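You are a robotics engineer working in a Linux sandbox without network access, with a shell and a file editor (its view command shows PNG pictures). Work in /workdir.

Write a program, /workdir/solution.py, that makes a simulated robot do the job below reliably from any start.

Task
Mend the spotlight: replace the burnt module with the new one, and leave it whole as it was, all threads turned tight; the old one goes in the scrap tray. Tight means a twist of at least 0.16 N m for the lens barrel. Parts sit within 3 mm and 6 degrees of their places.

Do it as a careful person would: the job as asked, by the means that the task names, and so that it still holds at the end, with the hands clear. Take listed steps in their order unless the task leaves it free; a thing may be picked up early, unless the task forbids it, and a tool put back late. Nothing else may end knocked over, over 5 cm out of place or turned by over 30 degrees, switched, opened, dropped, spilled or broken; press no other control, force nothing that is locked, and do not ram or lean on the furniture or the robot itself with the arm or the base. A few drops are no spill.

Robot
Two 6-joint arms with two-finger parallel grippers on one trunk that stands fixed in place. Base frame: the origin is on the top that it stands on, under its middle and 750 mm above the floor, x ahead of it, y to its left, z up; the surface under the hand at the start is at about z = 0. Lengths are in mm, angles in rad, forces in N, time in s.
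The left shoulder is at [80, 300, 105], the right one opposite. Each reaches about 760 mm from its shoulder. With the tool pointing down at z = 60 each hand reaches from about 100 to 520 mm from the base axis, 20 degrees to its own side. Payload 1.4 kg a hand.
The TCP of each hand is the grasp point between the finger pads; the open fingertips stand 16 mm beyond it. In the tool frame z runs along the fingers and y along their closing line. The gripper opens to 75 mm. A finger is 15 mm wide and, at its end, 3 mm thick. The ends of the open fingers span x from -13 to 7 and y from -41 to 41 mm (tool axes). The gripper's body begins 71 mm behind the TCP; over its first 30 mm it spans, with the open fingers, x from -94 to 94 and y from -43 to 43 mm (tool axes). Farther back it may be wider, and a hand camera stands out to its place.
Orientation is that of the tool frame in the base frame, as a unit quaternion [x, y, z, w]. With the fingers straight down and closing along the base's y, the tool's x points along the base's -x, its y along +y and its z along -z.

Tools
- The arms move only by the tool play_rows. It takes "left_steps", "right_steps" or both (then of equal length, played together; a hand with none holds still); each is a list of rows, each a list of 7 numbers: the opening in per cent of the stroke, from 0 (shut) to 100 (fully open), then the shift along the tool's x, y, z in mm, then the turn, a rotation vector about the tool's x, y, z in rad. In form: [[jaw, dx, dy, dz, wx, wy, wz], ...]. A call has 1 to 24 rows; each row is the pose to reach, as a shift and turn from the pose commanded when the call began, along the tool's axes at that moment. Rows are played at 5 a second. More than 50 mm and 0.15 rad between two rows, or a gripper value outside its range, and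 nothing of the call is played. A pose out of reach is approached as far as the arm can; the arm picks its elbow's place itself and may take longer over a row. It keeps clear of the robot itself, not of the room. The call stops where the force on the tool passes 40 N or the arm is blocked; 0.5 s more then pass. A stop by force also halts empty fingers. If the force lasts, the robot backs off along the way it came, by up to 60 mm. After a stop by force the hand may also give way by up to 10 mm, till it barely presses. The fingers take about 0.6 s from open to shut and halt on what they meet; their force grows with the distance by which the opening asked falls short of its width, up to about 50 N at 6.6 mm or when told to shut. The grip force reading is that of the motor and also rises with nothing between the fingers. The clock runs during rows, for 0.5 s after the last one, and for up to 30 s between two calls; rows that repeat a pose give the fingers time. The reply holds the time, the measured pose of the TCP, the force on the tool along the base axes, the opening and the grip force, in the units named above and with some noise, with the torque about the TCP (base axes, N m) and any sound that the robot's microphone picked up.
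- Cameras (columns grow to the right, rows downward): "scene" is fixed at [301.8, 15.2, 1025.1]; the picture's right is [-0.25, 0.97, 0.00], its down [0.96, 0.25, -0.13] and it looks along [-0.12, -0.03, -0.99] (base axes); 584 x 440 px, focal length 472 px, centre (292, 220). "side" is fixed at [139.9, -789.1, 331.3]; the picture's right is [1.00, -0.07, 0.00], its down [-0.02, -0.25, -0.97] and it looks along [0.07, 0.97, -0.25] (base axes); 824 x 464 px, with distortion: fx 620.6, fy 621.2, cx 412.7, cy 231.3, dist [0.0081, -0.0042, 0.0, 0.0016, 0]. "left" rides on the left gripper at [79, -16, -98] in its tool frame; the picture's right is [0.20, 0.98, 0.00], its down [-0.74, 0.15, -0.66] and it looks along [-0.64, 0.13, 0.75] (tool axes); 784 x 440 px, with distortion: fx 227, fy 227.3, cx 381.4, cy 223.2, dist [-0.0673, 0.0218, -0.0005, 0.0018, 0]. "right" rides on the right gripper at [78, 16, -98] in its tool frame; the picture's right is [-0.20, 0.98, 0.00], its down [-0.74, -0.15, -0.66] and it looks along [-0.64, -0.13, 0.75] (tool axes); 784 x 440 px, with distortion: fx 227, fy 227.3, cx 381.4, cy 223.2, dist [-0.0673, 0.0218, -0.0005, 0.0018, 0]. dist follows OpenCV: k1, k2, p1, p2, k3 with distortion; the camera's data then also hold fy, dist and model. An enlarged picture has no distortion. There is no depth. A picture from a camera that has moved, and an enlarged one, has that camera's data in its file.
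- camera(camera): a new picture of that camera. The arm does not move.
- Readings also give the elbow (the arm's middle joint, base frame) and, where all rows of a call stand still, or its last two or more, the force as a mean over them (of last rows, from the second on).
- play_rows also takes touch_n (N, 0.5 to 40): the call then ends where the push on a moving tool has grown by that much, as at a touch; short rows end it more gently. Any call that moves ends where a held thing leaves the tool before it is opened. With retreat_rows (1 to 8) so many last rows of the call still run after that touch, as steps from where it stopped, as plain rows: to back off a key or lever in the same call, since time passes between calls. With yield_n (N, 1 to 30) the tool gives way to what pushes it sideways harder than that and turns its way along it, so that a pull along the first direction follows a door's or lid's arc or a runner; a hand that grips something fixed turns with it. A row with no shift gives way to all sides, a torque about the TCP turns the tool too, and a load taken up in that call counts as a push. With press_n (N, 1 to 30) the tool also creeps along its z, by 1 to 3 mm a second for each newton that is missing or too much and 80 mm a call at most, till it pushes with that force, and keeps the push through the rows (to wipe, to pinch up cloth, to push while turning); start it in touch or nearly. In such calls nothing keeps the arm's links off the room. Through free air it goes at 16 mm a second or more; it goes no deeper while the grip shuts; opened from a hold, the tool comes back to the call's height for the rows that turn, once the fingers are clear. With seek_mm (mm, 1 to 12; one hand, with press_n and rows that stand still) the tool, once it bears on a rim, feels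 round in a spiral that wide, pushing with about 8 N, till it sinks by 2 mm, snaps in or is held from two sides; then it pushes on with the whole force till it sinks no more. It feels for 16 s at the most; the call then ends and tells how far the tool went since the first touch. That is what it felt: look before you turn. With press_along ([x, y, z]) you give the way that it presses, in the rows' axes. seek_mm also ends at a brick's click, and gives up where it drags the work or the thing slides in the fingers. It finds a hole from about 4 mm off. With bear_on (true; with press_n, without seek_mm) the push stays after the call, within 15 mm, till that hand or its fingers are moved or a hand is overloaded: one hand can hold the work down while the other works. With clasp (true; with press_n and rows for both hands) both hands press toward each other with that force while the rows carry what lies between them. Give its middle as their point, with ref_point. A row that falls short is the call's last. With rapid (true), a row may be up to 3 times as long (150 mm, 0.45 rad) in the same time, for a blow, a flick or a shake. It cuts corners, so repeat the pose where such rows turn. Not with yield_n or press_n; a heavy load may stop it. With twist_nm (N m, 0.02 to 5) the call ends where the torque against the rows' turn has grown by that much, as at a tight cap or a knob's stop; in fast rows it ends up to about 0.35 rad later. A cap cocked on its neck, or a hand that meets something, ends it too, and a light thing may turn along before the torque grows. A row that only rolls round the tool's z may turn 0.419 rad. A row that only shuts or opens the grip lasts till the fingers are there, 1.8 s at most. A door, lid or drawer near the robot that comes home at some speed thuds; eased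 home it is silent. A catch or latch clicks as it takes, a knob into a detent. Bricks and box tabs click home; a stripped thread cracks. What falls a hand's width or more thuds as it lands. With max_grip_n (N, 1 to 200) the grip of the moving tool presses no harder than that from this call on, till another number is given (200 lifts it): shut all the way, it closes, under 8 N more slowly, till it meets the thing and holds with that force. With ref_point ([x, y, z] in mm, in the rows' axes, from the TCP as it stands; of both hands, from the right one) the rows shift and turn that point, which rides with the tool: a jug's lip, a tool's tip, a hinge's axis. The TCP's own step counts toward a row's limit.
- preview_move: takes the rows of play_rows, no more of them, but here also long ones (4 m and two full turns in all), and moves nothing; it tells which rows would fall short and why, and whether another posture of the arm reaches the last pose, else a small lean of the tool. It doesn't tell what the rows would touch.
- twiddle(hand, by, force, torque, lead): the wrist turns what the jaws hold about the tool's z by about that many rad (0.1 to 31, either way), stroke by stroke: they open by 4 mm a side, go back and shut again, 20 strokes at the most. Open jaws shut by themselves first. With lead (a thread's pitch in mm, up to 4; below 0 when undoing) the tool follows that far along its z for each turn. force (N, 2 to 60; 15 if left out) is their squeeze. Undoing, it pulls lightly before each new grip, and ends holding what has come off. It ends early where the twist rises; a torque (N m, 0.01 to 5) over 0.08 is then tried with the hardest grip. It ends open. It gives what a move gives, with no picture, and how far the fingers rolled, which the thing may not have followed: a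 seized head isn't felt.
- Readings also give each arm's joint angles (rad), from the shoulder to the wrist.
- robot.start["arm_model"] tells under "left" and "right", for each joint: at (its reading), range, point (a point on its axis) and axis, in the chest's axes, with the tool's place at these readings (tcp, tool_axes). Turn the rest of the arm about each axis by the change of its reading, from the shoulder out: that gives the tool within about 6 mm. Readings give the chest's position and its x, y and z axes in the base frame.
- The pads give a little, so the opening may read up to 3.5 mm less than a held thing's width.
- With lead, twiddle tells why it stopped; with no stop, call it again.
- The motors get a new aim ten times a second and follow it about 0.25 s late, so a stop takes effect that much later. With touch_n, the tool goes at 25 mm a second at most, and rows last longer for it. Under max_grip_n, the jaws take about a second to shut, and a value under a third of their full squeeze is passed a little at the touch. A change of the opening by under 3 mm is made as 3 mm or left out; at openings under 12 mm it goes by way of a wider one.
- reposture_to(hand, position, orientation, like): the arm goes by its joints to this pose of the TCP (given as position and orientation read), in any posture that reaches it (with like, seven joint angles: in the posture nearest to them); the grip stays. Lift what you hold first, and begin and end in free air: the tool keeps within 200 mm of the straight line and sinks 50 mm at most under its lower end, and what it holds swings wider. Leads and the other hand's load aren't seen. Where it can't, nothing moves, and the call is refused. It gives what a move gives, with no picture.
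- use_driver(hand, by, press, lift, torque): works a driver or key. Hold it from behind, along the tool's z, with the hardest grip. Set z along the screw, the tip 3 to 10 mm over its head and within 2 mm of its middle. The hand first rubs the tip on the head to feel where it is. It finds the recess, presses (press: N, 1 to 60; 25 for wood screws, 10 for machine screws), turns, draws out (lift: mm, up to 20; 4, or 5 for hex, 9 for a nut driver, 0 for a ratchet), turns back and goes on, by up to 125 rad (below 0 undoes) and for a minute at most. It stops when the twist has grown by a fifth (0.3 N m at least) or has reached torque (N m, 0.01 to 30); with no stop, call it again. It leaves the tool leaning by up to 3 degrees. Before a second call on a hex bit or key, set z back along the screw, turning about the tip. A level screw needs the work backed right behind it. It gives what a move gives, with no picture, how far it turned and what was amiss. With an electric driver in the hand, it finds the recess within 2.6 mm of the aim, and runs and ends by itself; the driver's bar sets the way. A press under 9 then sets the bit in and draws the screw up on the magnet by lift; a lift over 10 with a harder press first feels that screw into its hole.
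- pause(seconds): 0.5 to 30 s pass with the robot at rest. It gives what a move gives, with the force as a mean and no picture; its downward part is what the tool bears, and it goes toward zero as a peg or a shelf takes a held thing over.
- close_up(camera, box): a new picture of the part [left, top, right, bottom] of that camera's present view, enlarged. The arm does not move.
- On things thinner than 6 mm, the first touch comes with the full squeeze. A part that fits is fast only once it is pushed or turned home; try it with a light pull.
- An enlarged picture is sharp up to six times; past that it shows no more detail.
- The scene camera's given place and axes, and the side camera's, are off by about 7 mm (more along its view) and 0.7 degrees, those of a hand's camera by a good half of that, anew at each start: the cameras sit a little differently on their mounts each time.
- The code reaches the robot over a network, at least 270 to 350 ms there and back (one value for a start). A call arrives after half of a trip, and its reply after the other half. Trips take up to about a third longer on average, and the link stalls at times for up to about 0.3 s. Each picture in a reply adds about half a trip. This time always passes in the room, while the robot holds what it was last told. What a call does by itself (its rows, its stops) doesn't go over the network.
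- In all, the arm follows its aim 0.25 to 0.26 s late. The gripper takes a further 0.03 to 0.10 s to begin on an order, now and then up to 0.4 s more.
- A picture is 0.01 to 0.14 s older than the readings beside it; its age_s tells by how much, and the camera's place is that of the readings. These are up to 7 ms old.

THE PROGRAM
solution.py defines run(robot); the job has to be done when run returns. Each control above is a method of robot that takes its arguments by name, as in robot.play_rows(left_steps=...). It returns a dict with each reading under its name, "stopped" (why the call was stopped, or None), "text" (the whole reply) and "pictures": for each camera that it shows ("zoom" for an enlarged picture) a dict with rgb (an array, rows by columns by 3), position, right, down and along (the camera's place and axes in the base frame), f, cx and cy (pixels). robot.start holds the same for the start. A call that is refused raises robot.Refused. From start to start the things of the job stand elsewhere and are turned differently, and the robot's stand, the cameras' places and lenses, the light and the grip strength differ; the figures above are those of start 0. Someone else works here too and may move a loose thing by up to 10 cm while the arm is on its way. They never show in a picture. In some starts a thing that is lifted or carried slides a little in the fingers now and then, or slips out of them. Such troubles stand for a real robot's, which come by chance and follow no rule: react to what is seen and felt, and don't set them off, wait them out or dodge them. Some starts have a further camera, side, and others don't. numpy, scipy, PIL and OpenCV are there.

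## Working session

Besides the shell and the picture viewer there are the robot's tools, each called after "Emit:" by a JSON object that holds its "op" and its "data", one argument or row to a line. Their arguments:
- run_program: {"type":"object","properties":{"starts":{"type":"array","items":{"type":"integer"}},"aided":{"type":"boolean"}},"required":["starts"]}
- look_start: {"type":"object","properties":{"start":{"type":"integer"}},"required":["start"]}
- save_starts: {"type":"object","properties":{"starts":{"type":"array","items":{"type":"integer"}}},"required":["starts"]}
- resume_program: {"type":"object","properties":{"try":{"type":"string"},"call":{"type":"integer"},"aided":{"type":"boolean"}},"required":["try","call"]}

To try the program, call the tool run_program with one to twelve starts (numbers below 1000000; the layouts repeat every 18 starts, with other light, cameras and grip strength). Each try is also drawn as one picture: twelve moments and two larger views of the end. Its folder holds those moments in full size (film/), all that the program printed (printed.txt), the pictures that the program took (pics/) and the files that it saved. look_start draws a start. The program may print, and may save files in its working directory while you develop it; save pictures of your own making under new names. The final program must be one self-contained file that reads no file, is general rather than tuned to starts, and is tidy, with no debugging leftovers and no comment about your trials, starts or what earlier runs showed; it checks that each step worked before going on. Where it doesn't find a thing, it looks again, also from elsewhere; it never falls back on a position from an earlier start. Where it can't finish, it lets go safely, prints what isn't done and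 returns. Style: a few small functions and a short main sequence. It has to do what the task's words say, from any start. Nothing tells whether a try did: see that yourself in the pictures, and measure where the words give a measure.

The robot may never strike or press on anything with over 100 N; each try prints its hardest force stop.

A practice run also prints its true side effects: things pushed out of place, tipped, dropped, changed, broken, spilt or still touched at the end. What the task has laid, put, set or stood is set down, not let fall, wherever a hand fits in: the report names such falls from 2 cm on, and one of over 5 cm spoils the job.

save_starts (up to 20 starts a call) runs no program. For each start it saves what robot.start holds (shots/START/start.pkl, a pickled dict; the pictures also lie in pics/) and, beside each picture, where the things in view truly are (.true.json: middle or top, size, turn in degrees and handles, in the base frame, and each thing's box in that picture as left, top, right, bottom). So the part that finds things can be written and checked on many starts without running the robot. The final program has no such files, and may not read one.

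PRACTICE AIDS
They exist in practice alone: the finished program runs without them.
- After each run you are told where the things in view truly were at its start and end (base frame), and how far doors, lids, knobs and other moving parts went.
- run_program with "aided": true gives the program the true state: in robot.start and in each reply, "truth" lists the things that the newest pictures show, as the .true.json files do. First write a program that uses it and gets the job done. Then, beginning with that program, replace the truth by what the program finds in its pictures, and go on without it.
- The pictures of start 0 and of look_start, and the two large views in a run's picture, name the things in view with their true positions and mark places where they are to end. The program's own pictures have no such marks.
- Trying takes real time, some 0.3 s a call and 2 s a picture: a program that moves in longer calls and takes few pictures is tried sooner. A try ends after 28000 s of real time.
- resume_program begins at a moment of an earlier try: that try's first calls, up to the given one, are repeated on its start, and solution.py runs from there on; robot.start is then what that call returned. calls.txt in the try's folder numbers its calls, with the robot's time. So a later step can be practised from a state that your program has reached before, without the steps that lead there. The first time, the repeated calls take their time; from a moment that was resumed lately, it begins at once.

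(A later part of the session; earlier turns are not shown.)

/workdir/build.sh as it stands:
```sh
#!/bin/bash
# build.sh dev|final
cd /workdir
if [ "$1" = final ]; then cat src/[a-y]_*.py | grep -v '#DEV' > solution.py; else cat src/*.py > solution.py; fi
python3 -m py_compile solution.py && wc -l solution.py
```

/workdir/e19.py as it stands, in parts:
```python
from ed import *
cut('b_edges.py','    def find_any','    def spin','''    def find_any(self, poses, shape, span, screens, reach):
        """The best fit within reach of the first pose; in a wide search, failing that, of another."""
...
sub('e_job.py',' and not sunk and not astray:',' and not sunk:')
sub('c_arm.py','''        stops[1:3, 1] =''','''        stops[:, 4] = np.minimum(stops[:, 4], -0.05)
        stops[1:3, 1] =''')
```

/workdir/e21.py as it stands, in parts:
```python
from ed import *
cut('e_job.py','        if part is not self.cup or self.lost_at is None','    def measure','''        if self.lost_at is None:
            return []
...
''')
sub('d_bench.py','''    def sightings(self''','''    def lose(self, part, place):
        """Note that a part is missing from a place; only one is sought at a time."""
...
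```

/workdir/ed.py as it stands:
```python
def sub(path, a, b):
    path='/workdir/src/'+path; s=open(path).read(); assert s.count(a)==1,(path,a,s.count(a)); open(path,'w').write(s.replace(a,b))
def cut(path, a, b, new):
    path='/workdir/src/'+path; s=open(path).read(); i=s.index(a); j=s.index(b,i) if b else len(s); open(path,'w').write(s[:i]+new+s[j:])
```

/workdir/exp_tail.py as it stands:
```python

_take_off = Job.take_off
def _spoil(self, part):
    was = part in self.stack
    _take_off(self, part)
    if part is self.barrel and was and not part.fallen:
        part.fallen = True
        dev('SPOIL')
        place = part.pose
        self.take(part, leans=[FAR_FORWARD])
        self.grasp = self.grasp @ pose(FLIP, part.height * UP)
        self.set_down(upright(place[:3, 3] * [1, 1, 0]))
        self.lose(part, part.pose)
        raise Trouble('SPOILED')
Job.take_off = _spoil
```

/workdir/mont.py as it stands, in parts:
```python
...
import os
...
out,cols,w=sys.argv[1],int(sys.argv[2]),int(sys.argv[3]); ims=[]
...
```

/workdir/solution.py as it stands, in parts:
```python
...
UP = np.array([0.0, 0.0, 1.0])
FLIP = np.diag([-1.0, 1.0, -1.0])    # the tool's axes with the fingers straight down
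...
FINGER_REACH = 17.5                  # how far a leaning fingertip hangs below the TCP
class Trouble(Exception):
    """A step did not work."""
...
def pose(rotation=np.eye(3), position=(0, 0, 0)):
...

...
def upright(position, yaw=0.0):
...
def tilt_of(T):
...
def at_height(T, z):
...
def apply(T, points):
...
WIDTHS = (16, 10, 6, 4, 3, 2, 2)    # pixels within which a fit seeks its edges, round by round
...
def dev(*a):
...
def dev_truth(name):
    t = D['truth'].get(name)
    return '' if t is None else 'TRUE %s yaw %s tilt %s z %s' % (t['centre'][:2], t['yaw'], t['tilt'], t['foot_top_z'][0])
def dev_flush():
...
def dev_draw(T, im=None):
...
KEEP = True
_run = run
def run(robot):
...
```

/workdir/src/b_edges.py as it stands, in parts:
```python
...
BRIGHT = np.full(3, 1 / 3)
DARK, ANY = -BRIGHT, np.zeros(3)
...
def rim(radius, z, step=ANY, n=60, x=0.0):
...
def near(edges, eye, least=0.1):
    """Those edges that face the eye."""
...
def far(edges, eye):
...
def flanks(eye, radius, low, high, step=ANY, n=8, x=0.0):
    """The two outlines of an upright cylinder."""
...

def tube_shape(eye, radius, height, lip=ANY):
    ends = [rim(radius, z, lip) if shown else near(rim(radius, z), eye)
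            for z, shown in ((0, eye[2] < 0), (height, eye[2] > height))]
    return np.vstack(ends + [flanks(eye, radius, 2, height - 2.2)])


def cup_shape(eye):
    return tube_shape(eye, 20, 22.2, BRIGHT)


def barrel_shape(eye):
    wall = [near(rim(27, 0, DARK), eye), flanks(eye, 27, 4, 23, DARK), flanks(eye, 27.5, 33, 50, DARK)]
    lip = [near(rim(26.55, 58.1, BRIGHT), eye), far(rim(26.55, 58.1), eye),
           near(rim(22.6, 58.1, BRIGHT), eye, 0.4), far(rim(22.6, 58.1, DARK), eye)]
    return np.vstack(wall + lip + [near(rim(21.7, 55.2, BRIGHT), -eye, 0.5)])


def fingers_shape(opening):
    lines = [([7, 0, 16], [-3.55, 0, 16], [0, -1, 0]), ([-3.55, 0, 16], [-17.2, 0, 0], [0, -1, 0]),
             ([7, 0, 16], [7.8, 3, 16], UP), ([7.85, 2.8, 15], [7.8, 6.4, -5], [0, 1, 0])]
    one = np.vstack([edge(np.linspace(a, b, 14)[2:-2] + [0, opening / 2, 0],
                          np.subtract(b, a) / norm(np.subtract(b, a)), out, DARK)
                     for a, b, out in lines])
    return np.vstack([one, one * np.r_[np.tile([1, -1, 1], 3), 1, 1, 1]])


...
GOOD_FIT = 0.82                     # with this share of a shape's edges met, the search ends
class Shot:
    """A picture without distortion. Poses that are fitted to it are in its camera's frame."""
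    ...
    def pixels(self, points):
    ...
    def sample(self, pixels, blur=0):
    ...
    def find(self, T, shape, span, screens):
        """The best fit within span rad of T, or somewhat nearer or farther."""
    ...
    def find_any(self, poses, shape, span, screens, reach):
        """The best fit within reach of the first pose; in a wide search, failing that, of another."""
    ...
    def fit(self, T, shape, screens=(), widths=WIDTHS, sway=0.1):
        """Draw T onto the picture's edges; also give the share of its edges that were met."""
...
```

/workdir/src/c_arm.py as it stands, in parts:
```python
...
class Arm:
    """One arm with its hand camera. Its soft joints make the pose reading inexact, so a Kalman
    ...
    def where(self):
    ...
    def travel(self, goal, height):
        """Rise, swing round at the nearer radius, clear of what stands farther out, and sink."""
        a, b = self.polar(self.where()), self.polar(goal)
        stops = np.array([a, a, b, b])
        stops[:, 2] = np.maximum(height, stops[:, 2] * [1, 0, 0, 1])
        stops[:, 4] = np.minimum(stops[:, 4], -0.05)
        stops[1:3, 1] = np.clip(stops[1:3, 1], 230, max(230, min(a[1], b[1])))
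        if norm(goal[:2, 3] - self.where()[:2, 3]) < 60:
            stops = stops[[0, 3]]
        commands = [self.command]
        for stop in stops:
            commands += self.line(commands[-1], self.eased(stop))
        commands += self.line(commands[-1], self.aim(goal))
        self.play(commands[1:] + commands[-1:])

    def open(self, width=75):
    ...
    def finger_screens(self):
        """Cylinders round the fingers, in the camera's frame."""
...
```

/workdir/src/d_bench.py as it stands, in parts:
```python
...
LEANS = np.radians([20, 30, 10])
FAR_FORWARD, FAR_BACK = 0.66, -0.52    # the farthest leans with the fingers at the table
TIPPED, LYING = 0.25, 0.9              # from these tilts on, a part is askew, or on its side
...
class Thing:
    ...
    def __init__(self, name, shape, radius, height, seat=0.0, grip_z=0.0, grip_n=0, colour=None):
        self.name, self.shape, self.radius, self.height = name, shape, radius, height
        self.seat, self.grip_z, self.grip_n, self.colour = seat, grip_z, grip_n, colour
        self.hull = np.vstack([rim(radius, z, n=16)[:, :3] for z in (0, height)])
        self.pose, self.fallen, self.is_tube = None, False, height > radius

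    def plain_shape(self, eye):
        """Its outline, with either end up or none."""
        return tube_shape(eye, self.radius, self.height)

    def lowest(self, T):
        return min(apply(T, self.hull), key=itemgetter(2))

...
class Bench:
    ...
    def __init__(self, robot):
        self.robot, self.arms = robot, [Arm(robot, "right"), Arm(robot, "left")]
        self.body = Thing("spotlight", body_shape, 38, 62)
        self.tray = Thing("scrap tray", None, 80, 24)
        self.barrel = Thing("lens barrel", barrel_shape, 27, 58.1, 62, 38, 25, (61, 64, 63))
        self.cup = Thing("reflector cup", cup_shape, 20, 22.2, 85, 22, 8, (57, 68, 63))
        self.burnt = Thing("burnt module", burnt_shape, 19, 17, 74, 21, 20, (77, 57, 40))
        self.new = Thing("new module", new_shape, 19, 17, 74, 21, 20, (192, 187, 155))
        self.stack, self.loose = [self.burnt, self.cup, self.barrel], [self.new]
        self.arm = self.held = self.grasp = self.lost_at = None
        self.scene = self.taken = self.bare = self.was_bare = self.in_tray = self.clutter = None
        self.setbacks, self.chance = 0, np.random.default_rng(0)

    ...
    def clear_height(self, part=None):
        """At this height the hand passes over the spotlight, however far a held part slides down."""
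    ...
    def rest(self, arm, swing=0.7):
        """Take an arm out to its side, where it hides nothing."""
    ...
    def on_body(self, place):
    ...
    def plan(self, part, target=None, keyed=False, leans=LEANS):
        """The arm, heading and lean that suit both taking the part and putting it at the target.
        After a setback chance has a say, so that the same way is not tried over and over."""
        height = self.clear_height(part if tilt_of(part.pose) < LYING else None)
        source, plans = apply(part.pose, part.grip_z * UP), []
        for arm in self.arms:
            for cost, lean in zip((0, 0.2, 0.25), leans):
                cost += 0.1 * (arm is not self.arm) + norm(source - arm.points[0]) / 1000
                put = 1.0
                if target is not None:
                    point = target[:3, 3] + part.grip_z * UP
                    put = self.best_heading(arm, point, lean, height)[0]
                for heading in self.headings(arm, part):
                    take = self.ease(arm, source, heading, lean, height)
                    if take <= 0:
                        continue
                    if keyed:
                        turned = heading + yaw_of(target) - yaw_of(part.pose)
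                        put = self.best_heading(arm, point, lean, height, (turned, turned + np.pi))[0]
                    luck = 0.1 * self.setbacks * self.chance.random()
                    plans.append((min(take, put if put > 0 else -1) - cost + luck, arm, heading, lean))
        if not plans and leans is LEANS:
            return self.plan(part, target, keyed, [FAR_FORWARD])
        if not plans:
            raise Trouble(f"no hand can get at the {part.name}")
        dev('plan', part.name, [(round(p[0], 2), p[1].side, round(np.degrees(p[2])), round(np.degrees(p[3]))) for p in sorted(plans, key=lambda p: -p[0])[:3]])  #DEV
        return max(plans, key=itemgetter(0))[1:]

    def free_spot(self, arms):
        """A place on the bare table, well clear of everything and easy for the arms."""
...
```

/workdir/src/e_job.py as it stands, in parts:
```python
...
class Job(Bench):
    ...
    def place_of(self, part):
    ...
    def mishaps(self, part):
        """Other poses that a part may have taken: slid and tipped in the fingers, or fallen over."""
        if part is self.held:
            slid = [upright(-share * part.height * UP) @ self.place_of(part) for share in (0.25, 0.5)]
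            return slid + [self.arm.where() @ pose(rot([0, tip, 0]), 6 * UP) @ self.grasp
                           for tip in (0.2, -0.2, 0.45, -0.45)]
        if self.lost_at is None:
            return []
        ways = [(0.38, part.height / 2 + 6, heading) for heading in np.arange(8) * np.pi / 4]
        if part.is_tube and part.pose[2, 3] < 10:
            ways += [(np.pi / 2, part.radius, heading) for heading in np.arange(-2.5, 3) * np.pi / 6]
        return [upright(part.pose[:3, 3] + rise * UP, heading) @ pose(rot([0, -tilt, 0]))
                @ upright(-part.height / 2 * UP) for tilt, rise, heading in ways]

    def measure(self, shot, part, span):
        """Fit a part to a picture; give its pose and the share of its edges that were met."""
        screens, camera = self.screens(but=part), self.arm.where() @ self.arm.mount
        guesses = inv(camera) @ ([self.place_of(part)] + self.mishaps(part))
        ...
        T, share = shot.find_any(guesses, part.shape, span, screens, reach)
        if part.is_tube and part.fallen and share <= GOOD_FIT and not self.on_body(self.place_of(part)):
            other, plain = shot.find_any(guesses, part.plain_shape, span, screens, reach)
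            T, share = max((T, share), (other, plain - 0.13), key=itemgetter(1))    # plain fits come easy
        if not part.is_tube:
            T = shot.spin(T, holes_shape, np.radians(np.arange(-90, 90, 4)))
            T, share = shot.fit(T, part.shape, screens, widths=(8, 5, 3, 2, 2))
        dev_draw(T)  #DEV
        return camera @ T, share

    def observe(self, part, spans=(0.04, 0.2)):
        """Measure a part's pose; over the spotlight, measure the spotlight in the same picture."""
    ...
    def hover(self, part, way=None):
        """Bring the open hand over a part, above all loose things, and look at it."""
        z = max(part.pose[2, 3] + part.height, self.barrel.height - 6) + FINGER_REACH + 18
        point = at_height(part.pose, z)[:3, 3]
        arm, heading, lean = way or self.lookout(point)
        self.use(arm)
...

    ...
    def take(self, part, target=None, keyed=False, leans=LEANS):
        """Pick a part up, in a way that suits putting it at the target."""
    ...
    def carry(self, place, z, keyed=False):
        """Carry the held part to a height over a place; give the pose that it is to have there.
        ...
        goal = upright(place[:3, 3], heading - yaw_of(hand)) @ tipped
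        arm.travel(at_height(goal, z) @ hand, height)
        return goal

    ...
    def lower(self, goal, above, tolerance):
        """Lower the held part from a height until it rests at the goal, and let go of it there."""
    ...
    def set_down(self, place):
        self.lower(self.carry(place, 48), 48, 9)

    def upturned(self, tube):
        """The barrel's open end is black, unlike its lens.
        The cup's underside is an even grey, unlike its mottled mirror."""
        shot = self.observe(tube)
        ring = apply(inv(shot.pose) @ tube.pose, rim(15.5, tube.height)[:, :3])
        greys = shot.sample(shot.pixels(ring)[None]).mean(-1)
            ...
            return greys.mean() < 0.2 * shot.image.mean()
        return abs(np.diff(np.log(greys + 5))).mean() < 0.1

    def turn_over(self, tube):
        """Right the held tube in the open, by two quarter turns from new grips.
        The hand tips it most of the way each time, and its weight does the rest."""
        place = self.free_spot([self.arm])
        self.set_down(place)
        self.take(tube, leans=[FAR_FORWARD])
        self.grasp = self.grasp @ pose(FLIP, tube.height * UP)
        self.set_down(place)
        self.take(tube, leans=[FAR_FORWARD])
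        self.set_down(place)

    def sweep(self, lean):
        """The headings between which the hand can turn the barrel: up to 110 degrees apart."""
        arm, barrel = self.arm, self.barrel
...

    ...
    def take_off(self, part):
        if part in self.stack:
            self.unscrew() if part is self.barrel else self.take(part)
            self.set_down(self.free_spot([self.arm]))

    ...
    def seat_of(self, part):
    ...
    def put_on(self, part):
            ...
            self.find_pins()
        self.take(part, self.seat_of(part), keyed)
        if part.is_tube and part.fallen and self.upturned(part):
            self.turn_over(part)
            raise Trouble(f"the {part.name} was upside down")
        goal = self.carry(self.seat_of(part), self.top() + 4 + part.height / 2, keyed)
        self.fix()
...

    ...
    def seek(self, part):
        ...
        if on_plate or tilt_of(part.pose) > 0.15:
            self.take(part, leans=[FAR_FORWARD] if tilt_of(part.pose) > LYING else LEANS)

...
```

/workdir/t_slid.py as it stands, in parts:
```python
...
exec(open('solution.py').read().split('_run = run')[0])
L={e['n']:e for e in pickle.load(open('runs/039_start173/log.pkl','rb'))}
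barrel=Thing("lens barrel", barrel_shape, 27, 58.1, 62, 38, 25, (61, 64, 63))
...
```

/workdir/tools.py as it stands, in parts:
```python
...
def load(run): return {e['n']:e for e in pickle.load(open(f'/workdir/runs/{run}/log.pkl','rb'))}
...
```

```bash
cd /workdir && g(){ echo "=== $1"; sed -n '/SPOIL/,$p' runs/044_start$1/dev.txt | grep -E "(see|plan) lens barrel|TROUBLE|newcomer|upturned" | grep -B${2:-2} TROUBLE | grep -v '^--' | head -${3:-24} | cut -c1-175; }; g 181 3 30; g 183 2 18;  g 176 2 15; python3 mont.py v/a.png 3 560 runs/044_start179/p046.jpg runs/044_start179/p048.jpg runs/044_start177/p032.jpg
```

```text
=== 181
[28 219s] see lens barrel 0.76 [-0.1 -0.1  0.2] [ 0.2 -0.4 -0.1]  TRUE [310.0, -298.0] yaw 148.0 tilt 66 z -8.0
[29 223s] see lens barrel 0.73 [-0.1  0.   0. ] [ 0.1 -0.6  0.2]  TRUE [310.0, -298.0] yaw 148.0 tilt 66 z -8.0
[30 227s] see lens barrel 0.77 [-0.3 -0.7 -0.3] [-0.1 -0.   0.2]  TRUE [312.0, -311.0] yaw -170.0 tilt 90 z -9.0
[30 227s] TROUBLE SPOILED
[35 286s] see lens barrel 0.70 [-2.3 -0.7  0.5] [0.  0.  0.1]  TRUE [312.0, -311.0] yaw -170.0 tilt 90 z -9.0
[36 301s] see lens barrel 0.30 [ 3.8 -0.   0.6] [0.1 0.  5.5]  TRUE [312.0, -312.0] yaw -162.0 tilt 90 z 46.0
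[37 301s] see lens barrel 0.41 [ -1.7 -16.2 -16.9] [11.9  4.5 -0.9]  TRUE [312.0, -312.0] yaw -162.0 tilt 90 z 47.0
[37 301s] TROUBLE the lens barrel is not where it should be
[116 810s] see lens barrel 0.77 [-0.4  0.  -0. ] [ 0.  -0.   0.9] at [  0.6  -0.4 112.1] [  0.3  -0.8 153.8] TRUE [156.0, -66.0] yaw 61.0 tilt 178 z 111.0
[117 814s] see lens barrel 0.79 [0.5 0.  0. ] [ 0.   0.  -1.6] at [  0.   -0.  111.5] [  0.4  -1.  151.5] TRUE [155.0, -66.0] yaw 60.0 tilt 178 z 110.0
[118 818s] see lens barrel 0.79 [0.1 0.1 0.1] [ 0.  -0.1 -1.1] at [  0.7  -4.7 107.1] [ -0.4   0.4 150.1] TRUE [156.0, -70.0] yaw 60.0 tilt 179 z 106.0
[118 820s] TROUBLE the lens barrel does not come to rest at its place
[121 834s] see lens barrel 0.70 [ -3.4 -12.9  -0.3] [ 0.  -0.1 -0.2]  TRUE [200.0, 32.0] yaw 10.0 tilt 178 z 0.0
[122 848s] see lens barrel 0.45 [ 1.7 -3.5 -7.7] [0.7 0.3 0.9]  TRUE [201.0, 33.0] yaw 10.0 tilt 180 z 0.0
[123 848s] see lens barrel 0.45 [ 3.1 -5.3 -9.6] [ 1.5 -0.9  0.7]  TRUE [201.0, 33.0] yaw 10.0 tilt 180 z 0.0
[123 848s] TROUBLE the lens barrel is not where it should be
[124 873s] see lens barrel 0.73 [-8.4 -1.1  1.9] [-2.   1.4 -1.1]  TRUE [201.0, 33.0] yaw 10.0 tilt 180 z 0.0
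[126 904s] plan lens barrel [(0.3, 'left', -107, 20), (0.16, 'left', -107, 30), (-0.09, 'left', -92, 20)]
[127 912s] see lens barrel 0.63 [-0.7  0.3 -3.1] [ 0.5  1.  -0. ]  TRUE [201.0, 33.0] yaw 10.0 tilt 180 z 0.0
[127 912s] TROUBLE the lens barrel is not where it should be
[135 1042s] see lens barrel 0.71 [  8.3  14.2 -10.7] [ 1.8 -0.6  2.4]  TRUE [201.0, 33.0] yaw 10.0 tilt 180 z 0.0
[136 1048s] see lens barrel 0.26 [ 16.7   3.7 -25.7] [-0.  -2.6 -0.9]  TRUE [201.0, 33.0] yaw 10.0 tilt 180 z 0.0
[137 1048s] see lens barrel 0.56 [  0.4  -1.8 -14.3] [ 1.2 -8.  -0.8]  TRUE [201.0, 33.0] yaw 10.0 tilt 180 z 0.0
[137 1048s] TROUBLE the lens barrel is not where it should be
[141 1120s] see lens barrel 0.64 [-2.6 -0.5 -3. ] [ 0.3  1.2 -1.1]  TRUE [201.0, 33.0] yaw 10.0 tilt 180 z 0.0
[142 1124s] see lens barrel 0.53 [0.6 0.3 0.5] [ 0.3 -0.7  0. ]  TRUE [201.0, 33.0] yaw 10.0 tilt 180 z 0.0
[143 1124s] see lens barrel 0.62 [ 0.2 -0.2  0.4] [ 0.2 -0.2 -0. ]  TRUE [201.0, 33.0] yaw 10.0 tilt 180 z 0.0
[143 1124s] TROUBLE the lens barrel is not where it should be
[144 1148s] see lens barrel 0.71 [-8.  -1.1  2.1] [-1.9  1.4 -1.1]  TRUE [201.0, 33.0] yaw 10.0 tilt 180 z 0.0
[146 1179s] plan lens barrel [(0.65, 'left', -107, 20), (0.21, 'left', -107, 30), (-0.04, 'left', -92, 20)]
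=== 183
[29 219s] see lens barrel 0.77 [-0. -0. -0.] [-0.1  0.5 -0.2]  TRUE [337.0, -211.0] yaw -180.0 tilt 66 z -9.0
[30 224s] see lens barrel 0.72 [-3.8 -1.1 -0.1] [-0.   1.6  0.9]  TRUE [335.0, -224.0] yaw -165.0 tilt 90 z -7.0
[30 224s] TROUBLE SPOILED
[31 244s] plan lens barrel [(-0.02, 'right', -64, 38)]
[32 269s] see lens barrel 0.62 [-2.6  5.8 -2.4] [ 3.9  1.4 -0.5]  TRUE [335.0, -224.0] yaw -165.0 tilt 90 z -7.0
[32 269s] TROUBLE the lens barrel is not where it should be
[39 342s] see lens barrel 0.31 [4.1 1.5 1.7] [-1.3 -1.3  8.1]  TRUE [334.0, -225.0] yaw -157.0 tilt 90 z 49.0
[40 342s] see lens barrel 0.76 [ -5.5   2.3 -21.2] [22.5 10.9 -1.1]  TRUE [334.0, -225.0] yaw -157.0 tilt 90 z 49.0
[40 342s] TROUBLE the right hand cannot bring the lens barrel to its place
[47 404s] see lens barrel 0.11 [ -5.7 -11.2  20.1] [ 0.1 -1.1 -1.8]  TRUE [300.0, -249.0] yaw -67.0 tilt 90 z 0.0
[48 404s] see lens barrel 0.24 [-38.3  -6.2   6.2] [-0.4 11.5  0.8]  TRUE [300.0, -249.0] yaw -67.0 tilt 90 z 0.0
[48 404s] TROUBLE the lens barrel is not where it should be
[114 802s] see lens barrel 0.73 [ 0.  -0.  -0.1] [0. 0. 0.]  TRUE [334.0, -209.0] yaw -36.0 tilt 113 z -7.0
[115 812s] see lens barrel 0.78 [5.8 0.8 0.7] [-0.2 -2.   1. ]  TRUE [340.0, -221.0] yaw 14.0 tilt 90 z -5.0
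[115 812s] TROUBLE no hand can get at the lens barrel
[117 833s] plan lens barrel [(0.8, 'right', 16, 20), (0.79, 'right', 31, 20), (0.7, 'right', 61, 20)]
[118 840s] see lens barrel 0.23 [ 22.1   5.3 -28.7] [ 3.5 -1.  -0.1]  TRUE [340.0, -221.0] yaw 14.0 tilt 90 z -5.0
[118 840s] TROUBLE the lens barrel is not where it should be
=== 176
[30 220s] see lens barrel 0.75 [-0.  0. -0.] [ 0. -0.  0.]  TRUE [353.0, 49.0] yaw -18.0 tilt 67 z -10.0
[31 225s] see lens barrel 0.76 [-0.5  0.9 -0. ] [-0.3  0.6  0.4]  TRUE [361.0, 59.0] yaw -39.0 tilt 90 z -11.0
[31 225s] TROUBLE SPOILED
[32 250s] plan lens barrel [(-0.1, 'right', 53, 38), (-0.12, 'right', 63, 38)]
[34 291s] see lens barrel 0.42 [ 1.7 15.1  2.3] [ 3.2 -0.2 -1. ]  TRUE [361.0, 59.0] yaw -39.0 tilt 90 z -11.0
[34 291s] TROUBLE the lens barrel is not where it should be
[39 366s] see lens barrel 0.48 [ 12.2   6.7 -11. ] [-4.2  3.1 -0.4]  TRUE [357.0, 54.0] yaw -31.0 tilt 92 z 37.0
[40 366s] see lens barrel 0.59 [ -0.9 -10.6 -23.8] [-25.1  15.4  -3.2]  TRUE [357.0, 54.0] yaw -31.0 tilt 92 z 37.0
[40 366s] TROUBLE the lens barrel is not where it should be
[88 680s] see lens barrel 0.69 [-1.2  1.1  0.2] [-0.1  0.2  1. ]  TRUE [308.0, -101.0] yaw 169.0 tilt 180 z 0.0
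[89 680s] see lens barrel 0.58 [-1.8  0.6  0.6] [-0.1  0.4  1.2]  TRUE [308.0, -101.0] yaw 169.0 tilt 180 z 0.0
[89 680s] TROUBLE the lens barrel is not where it should be
[94 740s] see lens barrel 0.64 [-2.2 -1.8  6.5] [ 0.7 -4.   1.4]  TRUE [308.0, -101.0] yaw 169.0 tilt 180 z 0.0
[95 740s] see lens barrel 0.61 [ 9.1  9.4 -5.2] [ 0.6 -4.   1.2]  TRUE [308.0, -101.0] yaw 169.0 tilt 180 z 0.0
[95 740s] TROUBLE the lens barrel is not where it should be
```

View /workdir/v/a.png

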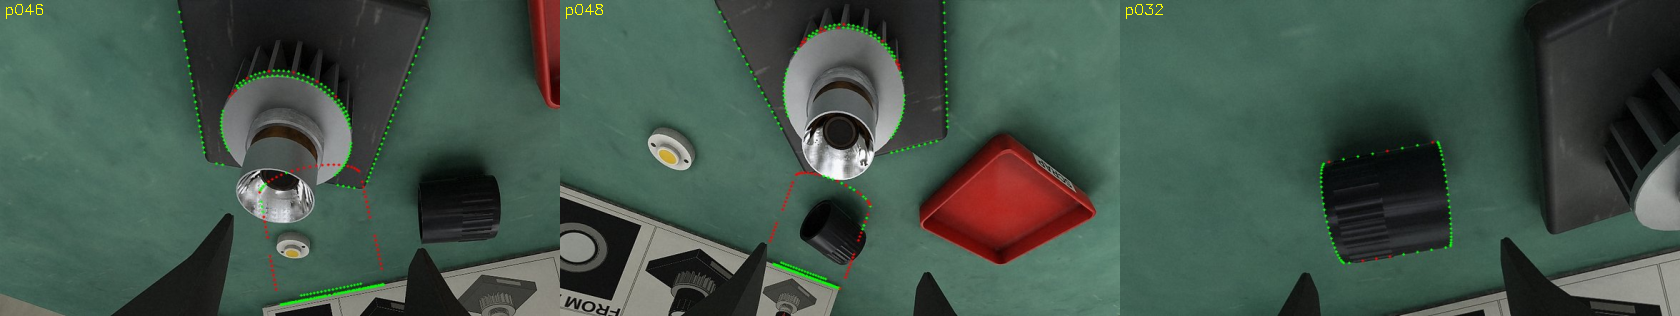

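```bash
cd /workdir && R=runs/044_start; python3 mont.py v/a.png 3 560 ${R}181/p036.jpg ${R}181/p037.jpg ${R}176/p039.jpg ${R}176/p034.jpg ${R}183/p032.jpg ${R}181/p122.jpg ${R}181/p127.jpg ${R}181/p142.jpg ${R}176/p089.jpg; grep upturned ${R}181/dev.txt
```

```text
[96 673s] upturned 0.08105441 1.3528748
```

View /workdir/v/a.png

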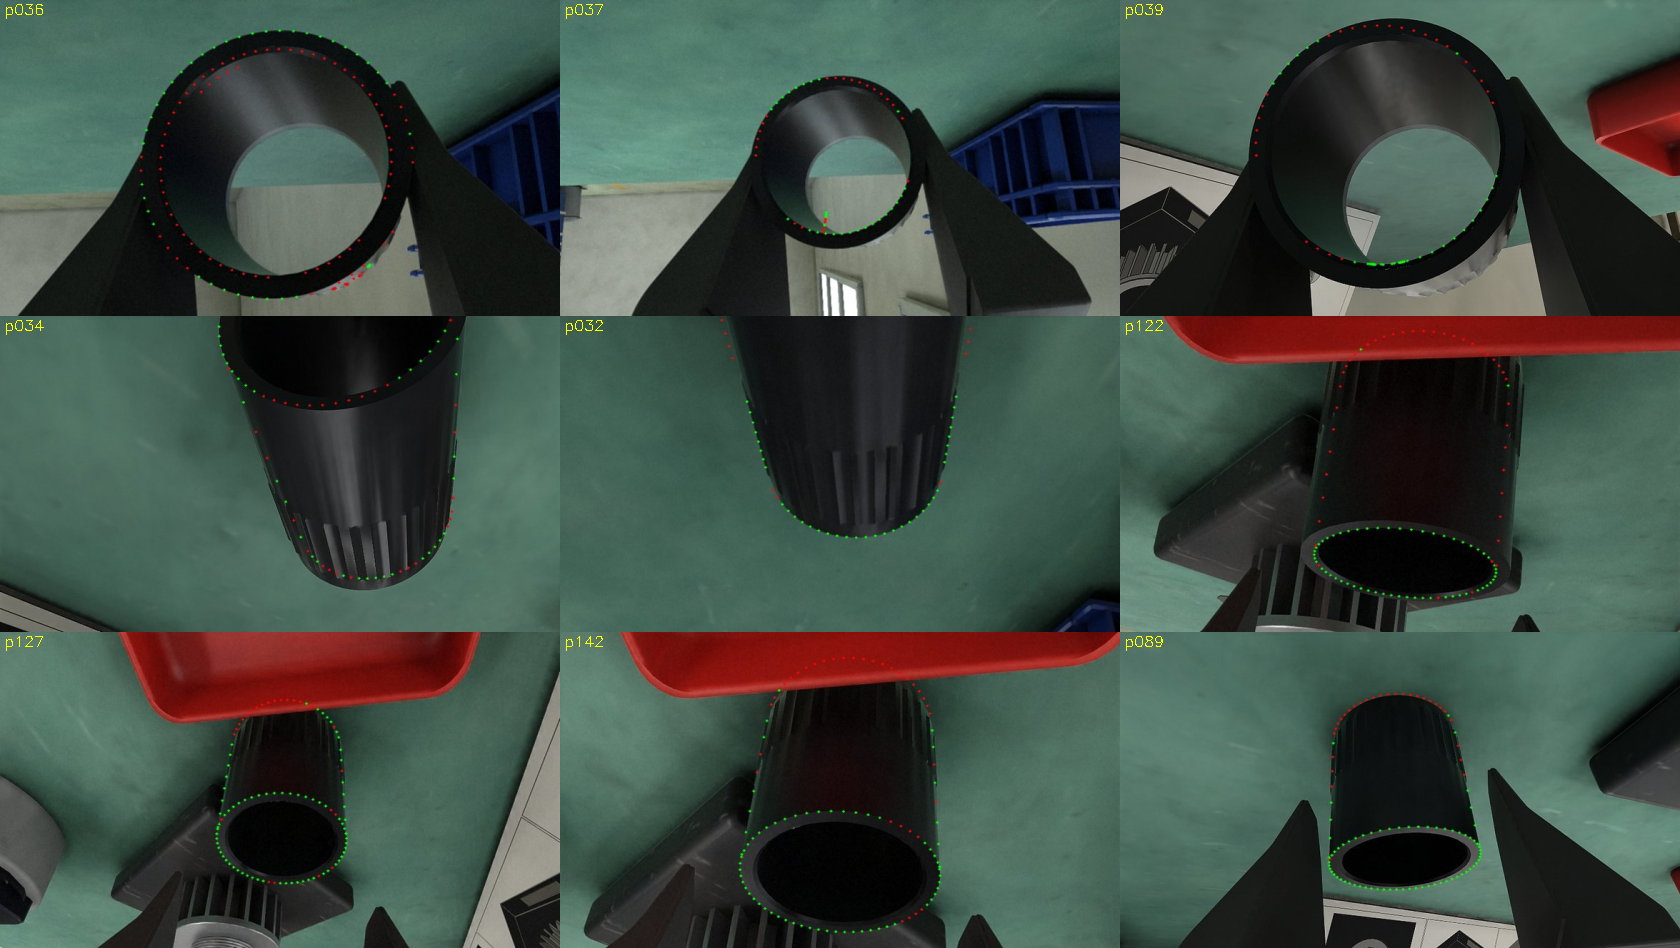

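```bash
cd /workdir && R=runs/044_start; grep -B9 upturned ${R}181/dev.txt | grep -v play | cut -c1-150; grep -h upturned ${R}1*/dev.txt; python3 mont.py v/a.png 4 420 ${R}181/p092.jpg ${R}181/p093.jpg ${R}181/p094.jpg ${R}181/p096.jpg
```

```text
[93 663s] see lens barrel 0.68 [-1.4  0.8 -0.3] [-0.1  0.5 -0. ]  TRUE [255.0, 13.0] yaw 117.0 tilt 180 z 0.0
[94 663s] see lens barrel 0.72 [-1.2 -0.1 -0.1] [-0.2  0.2 -0. ]  TRUE [255.0, 13.0] yaw 117.0 tilt 180 z 0.0
[95 673s] see lens barrel 0.72 [-0.2  1.4  0.7] [ 1.4  0.4 -0. ]  TRUE [253.0, 16.0] yaw 118.0 tilt 178 z 15.0
[96 673s] see lens barrel 0.76 [-0.2  0.1  0.1] [ 0.2  0.1 -0. ]  TRUE [253.0, 16.0] yaw 118.0 tilt 178 z 15.0
[96 673s] upturned 0.08105441 1.3528748
[103 813s] upturned 0.056945875 0.019451205
[131 981s] upturned 0.1482549 0.90643203
[96 673s] upturned 0.08105441 1.3528748
[87 625s] upturned 0.21564373 1.0934552
[103 744s] upturned 0.10943928 0.02148918
[134 973s] upturned 0.15501101 0.9015938
```

View /workdir/v/a.png

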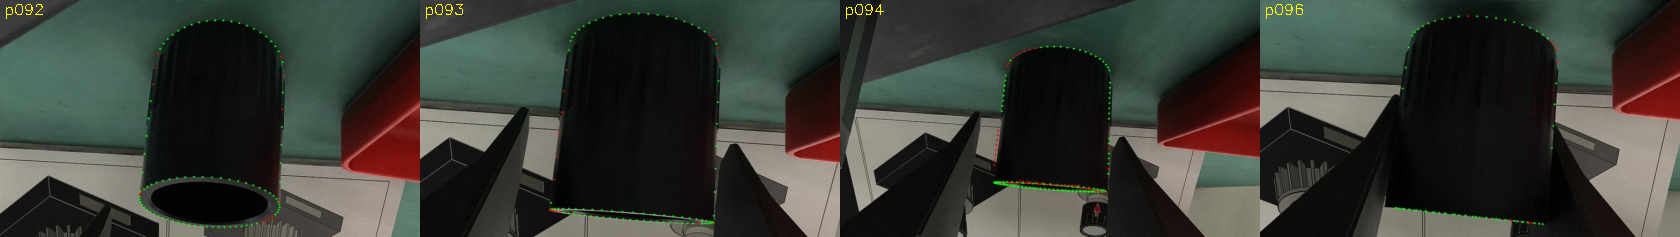

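```bash
cd /workdir && python3 - <<'E'
from ed import *
cut('b_edges.py','def tube_shape(','def fingers_shape','''def tube_shape(eye, radius, height, lip=ANY, bores=()):
    """A tube from any side; of an end that is seen edge on, only the near half counts."""
    edges = [flanks(eye, radius, 2, height - 2.2)]
    for z, beyond in ((0, -eye[2]), (height, eye[2] - height)):
        edges += [rim(r, z, lip) for r in (radius, *bores)] if beyond > 10 else [near(rim(radius, z), eye)]
    return np.vstack(edges)


def cup_shape(eye):
    return tube_shape(eye, 20, 22.2, BRIGHT)


def fallen_cup_shape(eye):
    return tube_shape(eye, 20, 22.2)


def barrel_shape(eye):
    if eye[2] < 68:
        return fallen_barrel_shape(eye)
    wall = [near(rim(27, 0, DARK), eye), flanks(eye, 27, 4, 23, DARK), flanks(eye, 27.5, 33, 50, DARK)]
    lip = [near(rim(26.55, 58.1, BRIGHT), eye), far(rim(26.55, 58.1), eye),
           near(rim(22.6, 58.1, BRIGHT), eye, 0.4), far(rim(22.6, 58.1, DARK), eye)]
    return np.vstack(wall + lip + [near(rim(21.7, 55.2, BRIGHT), -eye, 0.5)])


def fallen_barrel_shape(eye):
    return tube_shape(eye, 26.85, 58.1, bores=[22.7])


''')
cut('d_bench.py','        self.pose, self.fallen, self.is_tube','    def lowest','''        self.pose, self.fallen, self.fallen_shape = None, False, None

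    def end_for_end(self, T):
        return T @ pose(FLIP, self.height * UP)

''')
sub('d_bench.py','''        self.stack, self.loose = [self.burnt''','''        self.tubes = {self.cup: fallen_cup_shape, self.barrel: fallen_barrel_shape}
        self.stack, self.loose = [self.burnt''')
sub('d_bench.py','self.pose, self.fallen, self.fallen_shape = None, False, None','self.pose, self.fallen = None, False')
sub('e_job.py','if part.is_tube and part.pose[2, 3] < 10:','if part in self.tubes and part.pose[2, 3] < 10:')
sub('e_job.py','''        if part.is_tube and part.fallen and share <= GOOD_FIT and not self.on_body(self.place_of(part)):
            other, plain = shot.find_any(guesses, part.plain_shape, span, screens, reach)
            T, share = max((T, share), (other, plain - 0.13), key=itemgetter(1))    # plain fits come easy
        if not part.is_tube:
''','''        if part not in self.tubes:
''')
sub('e_job.py','''            T, share = shot.fit(T, part.shape, screens, widths=(8, 5, 3, 2, 2))
''','''            T, share = shot.fit(T, part.shape, screens, widths=(8, 5, 3, 2, 2))
        elif part.fallen and share <= GOOD_FIT and not self.on_body(self.place_of(part)):
            other, plain = shot.find_any(guesses, self.tubes[part], span, screens, reach)
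            T, share = max((T, share), (other, 0.88 * plain), key=itemgetter(1))    # plain fits come easy
''')
sub('e_job.py','''        z = max(part.pose[2, 3] + part.height, self.barrel.height - 6) + FINGER_REACH + 18
        point = at_height(part.pose, z)[:3, 3]
''','''        hull = apply(part.pose, part.hull)
        point = np.r_[hull[:, :2].mean(0), max(*hull[:, 2], self.barrel.height - 6) + FINGER_REACH + 18]
''')
sub('e_job.py','''        arm.travel(at_height(goal, z) @ hand, height)
''','''        arm.travel(at_height(goal, z + tipped[2, 3]) @ hand, height)
''')
sub('e_job.py','''        self.lower(self.carry(place, 48), 48, 9)
''','''        goal = self.carry(place, 48)
        self.lower(goal, 48 + goal[2, 3] - place[2, 3], 9)
''')
sub('e_job.py','''        shot = self.observe(tube)
        ring''','''        self.hover(tube)
        shot = self.observe(tube)
        ring''')
cut('e_job.py','    def turn_over(self, tube):','    def sweep(','''    def turn_over(self, tube):
        """Right a tube in the open, by two quarter turns from new grips.
        The hand tips it most of the way each time, and its weight does the rest."""
        self.take(tube)
        place = self.free_spot([self.arm])
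        self.set_down(place)
        self.take(tube, leans=[FAR_FORWARD])
        self.grasp = tube.end_for_end(self.grasp)
        self.set_down(place)
        self.take(tube)
        self.set_down(place)

''')
sub('e_job.py','''        self.take(part, self.seat_of(part), keyed)
        if part.is_tube and part.fallen and self.upturned(part):
            self.turn_over(part)
            raise Trouble(f"the {part.name} was upside down")
''','''        elif part.fallen and self.upturned(part):
            self.turn_over(part)
            raise Trouble(f"the {part.name} was upside down")
        self.take(part, self.seat_of(part), keyed)
''')
sub('e_job.py','self.take(part, leans=[FAR_FORWARD] if tilt_of(part.pose) > LYING else LEANS)','self.take(part)')
sub('d_bench.py','''        height = self.clear_height(part if tilt_of(part.pose) < LYING else None)
        source, plans = apply(part.pose, part.grip_z * UP), []
''','''        lying, source, plans = tilt_of(part.pose) > LYING, apply(part.pose, part.grip_z * UP), []
        height = self.clear_height(None if lying else part)
''')
sub('d_bench.py','zip((0, 0.2, 0.25), leans)','zip((0, 0.2, 0.25), LEANS[1:2] if lying else leans)')
sub('d_bench.py','''            return self.plan(part, target, keyed, [FAR_FORWARD])
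''','''            part.pose = part.end_for_end(part.pose) if lying else part.pose
            return self.plan(part, target, keyed, [FAR_FORWARD])
''')
cut('c_arm.py','        stops = np.array([a, a, b, b])','        commands = [self.command]','''        stops = np.array([a, a, a, b, b])
        stops[:, 2] = np.maximum([min(height, 100)] + [height] * 4, stops[:, 2] * [1, 1, 0, 0, 1])
        stops[:, 4] = np.minimum(stops[:, 4], -0.05)
        stops[2:4, 1] = np.clip(stops[2:4, 1], 230, max(230, min(a[1], b[1])))
        if norm(goal[:2, 3] - self.where()[:2, 3]) < 60:
            stops = stops[[0, 1, 4]]
''')
E
./build.sh dev; cat > t_up.py <<'E'
import pickle,glob,re,sys
exec(open('solution.py').read().split('_run = run')[0])
class A: pass
from multiprocessing import Pool
def one(d):
    out=[]; log=open(d+'/dev.txt').read()
    try: L=pickle.load(open(d+'/log.pkl','rb'))
    except Exception: return out
    for e in L:
        if e['n']<0: continue
        for name,r,h,shape in (('lens barrel',27,58.1,fallen_barrel_shape),('reflector cup',20,22.2,fallen_cup_shape)):
            t=e['truth'].get(name); w=e['where']
            if not t or abs(t['foot_top_z'][0])>1 or 5<t['tilt']<175 or not 78<w[2,3]<105 or norm(w[:2,3]-t['centre'][:2])>45: continue
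            if not re.search(r'\[%d \d+s\] see %s'%(e['n'],name),log): continue
            shot=Shot(e['pic']); cam=w@e['mount']; a=A(); a.mount=e['mount']; a.opening=e['opening']
            T,share=shot.find(inv(cam)@upright(apply(w,[-2.5,0,0])*[1,1,0]),shape,0.2,Arm.finger_screens(a))
            if share<0.65: continue
            g=shot.sample(shot.pixels(apply(T,rim(15.5,h)[:,:3]))[None]).mean(-1)[0]
            out.append((name,t['tilt']>90,round(share,2),round(abs(np.diff(np.log(g+5))).mean(),3),round(g.mean()/shot.image.mean(),2),d[5:],e['n']))
    return out
R=sum(Pool(8).map(one,sorted(glob.glob('runs/04[134]_start*')+glob.glob('runs/03[3-9]_start*'))),[])
for name in ('lens barrel','reflector cup'):
    for down in (False,True):
        k=4 if name[0]=='l' else 3
        v=sorted([x for x in R if x[0]==name and x[1]==down],key=lambda x:x[k])
        print(name,down,len(v),[(float(x[k]),x[5],x[6]) for x in v[:3]+v[-3:]],'shares',np.percentile([x[2] for x in v],[0,10,50]))
E
python3 t_up.py
```

```text
1392 solution.py
lens barrel False 134 [(0.5899999737739563, '044_start179', 27), (0.6000000238418579, '043_start179', 34), (0.7799999713897705, '043_start177', 33), (1.3200000524520874, '036_start145', 23), (1.350000023841858, '036_start146', 69), (1.350000023841858, '037_start153', 64)] shares [0.74 0.88 0.92]
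lens barrel True 11 [(0.029999999329447746, '043_start176', 158), (0.029999999329447746, '044_start176', 108), (0.029999999329447746, '044_start183', 108), (0.03999999910593033, '044_start181', 92), (0.03999999910593033, '044_start181', 138), (0.03999999910593033, '044_start183', 107)] shares [0.65 0.65 0.7 ]
reflector cup False 55 [(0.10899999737739563, '044_start181', 81), (0.11299999803304672, '039_start171', 54), (0.12800000607967377, '043_start178', 74), (0.17499999701976776, '037_start155', 57), (0.17800000309944153, '036_start151', 59), (0.17800000309944153, '037_start158', 57)] shares [0.82 0.85 0.89]
reflector cup True 11 [(0.006000000052154064, '034_start132', 45), (0.007000000216066837, '034_start132', 13), (0.007000000216066837, '034_start132', 46), (0.00800000037997961, '041_start167', 27), (0.008999999612569809, '034_start132', 61), (0.009999999776482582, '041_start167', 24)] shares [0.94 0.96 0.98]
```

```bash
cd /workdir && python3 - <<'E'
from ed import *
sub('e_job.py','.mean() < 0.1\n','.mean() < 0.04\n')
E
./build.sh dev; cat > t_bore.py <<'E'
import pickle,glob,re,sys
exec(open('solution.py').read().split('_run = run')[0])
class A: pass
from multiprocessing import Pool
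VAR={'26.85/22.7':(26.85,[22.7]),'27/-':(27,[]),'27/22.2':(27,[22.2]),'27/23':(27,[23.0]),'27/23.3':(27,[23.3]),'27/23.6':(27,[23.6]),'27/24':(27,[24.0])}
def one(d):
    out=[]; log=open(d+'/dev.txt').read()
    L=pickle.load(open(d+'/log.pkl','rb'))
    for e in L:
        if e['n']<0: continue
        t=e['truth'].get('lens barrel'); w=e['where']
        if not t or abs(t['foot_top_z'][0])>1 or t['tilt']<175 or norm(w[:2,3]-t['centre'][:2])>45: continue
        if not re.search(r'\[%d \d+s\] see lens'%(e['n']),log): continue
        shot=Shot(e['pic']); cam=w@e['mount']; a=A(); a.mount=e['mount']; a.opening=e['opening']; sc=Arm.finger_screens(a)
        T,share=shot.find(inv(cam)@upright(apply(w,[-2.5,0,0])*[1,1,0]),lambda eye:tube_shape(eye,27,58.1),0.2,sc)
        if share<0.7: continue
        row=[]
        for k,(r,b) in VAR.items():
            T2,s=shot.fit(T,lambda eye:tube_shape(eye,r,58.1,bores=b),sc,WIDTHS[2:]); row.append(s)
            if k=='27/23.3' and len(out)<2:
                im=shot.rgb[:,:,::-1].copy(); im=(255*(im/255.)**0.6).astype(np.uint8); dev_draw(T2,im); cv2.imwrite('v/b_%s_%d.jpg'%(d[5:],len(out)),im)
        out.append(row)
    return out
R=np.array(sum(Pool(8).map(one,sorted(glob.glob('runs/04[34]_start*'))),[]))
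print(len(R)); 
for k,c in zip(VAR,R.T): print(k,np.percentile(c,[0,10,50,90]))
E
rm -f v/b_*; python3 t_bore.py; python3 mont.py v/a.png 3 560 $(ls v/b_* | head -6)
```

```text
1392 solution.py
87
26.85/22.7 [0.44 0.55 0.64 0.77]
27/- [0.71 0.74 0.88 0.92]
27/22.2 [0.44 0.52 0.6  0.7 ]
27/23 [0.45 0.56 0.69 0.81]
27/23.3 [0.45 0.6  0.82 0.91]
27/23.6 [0.49 0.63 0.88 0.94]
27/24 [0.46 0.52 0.67 0.79]
```

View /workdir/v/a.png

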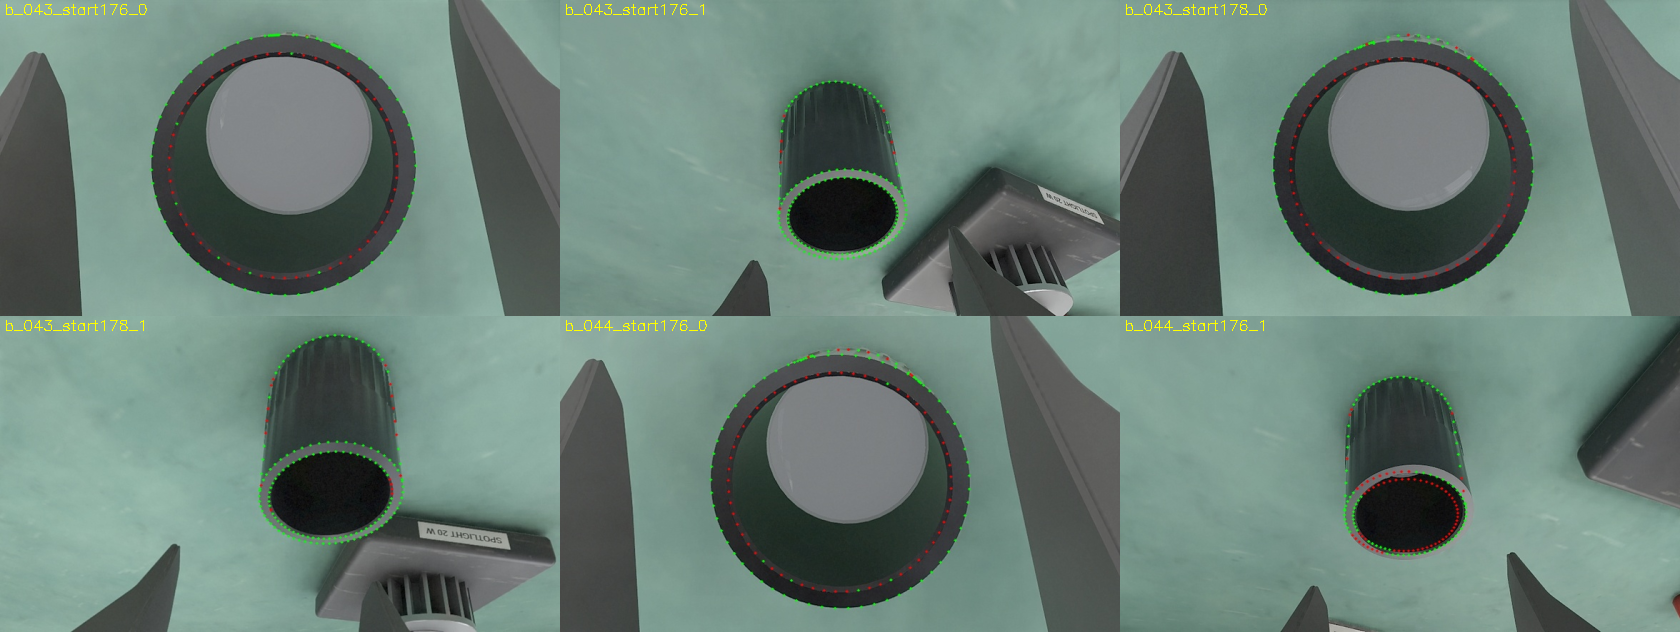

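```bash
cd /workdir && python3 - <<'E'
from ed import *
cut('b_edges.py','def tube_shape(','    wall = [near(rim(27, 0, DARK)','''def tube_shape(eye, radius, height, lip=ANY):
    """A tube from any side; of an end that is seen edge on, only the near half counts."""
    ends = [rim(radius, z, lip) if beyond > 10 else near(rim(radius, z), eye)
            for z, beyond in ((0, -eye[2]), (height, eye[2] - height))]
    return np.vstack(ends + [flanks(eye, radius, 2, height - 2.2)])


def cup_shape(eye):
    return tube_shape(eye, 20, 22.2, BRIGHT)


def barrel_shape(eye):
    if eye[2] < 68:
        return tube_shape(eye, 27, 58.1)
''')
cut('b_edges.py','def fallen_barrel_shape','def fingers_shape','')
sub('d_bench.py','''        self.tubes = {self.cup: fallen_cup_shape, self.barrel: fallen_barrel_shape}
''','''        self.tubes = self.cup, self.barrel
''')
sub('d_bench.py','''    def end_for_end(''','''    def plain_shape(self, eye):
        return tube_shape(eye, self.radius, self.height)

    def end_for_end(''')
sub('e_job.py','self.tubes[part]','part.plain_shape')
E
sed -i 's/self.grasp = self.grasp @ pose(FLIP, part.height \* UP)/self.grasp = part.end_for_end(self.grasp)/' exp_tail.py
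./build.sh dev && cat exp_tail.py >> solution.py && python3 -m py_compile solution.py
```

```text
1386 solution.py
```

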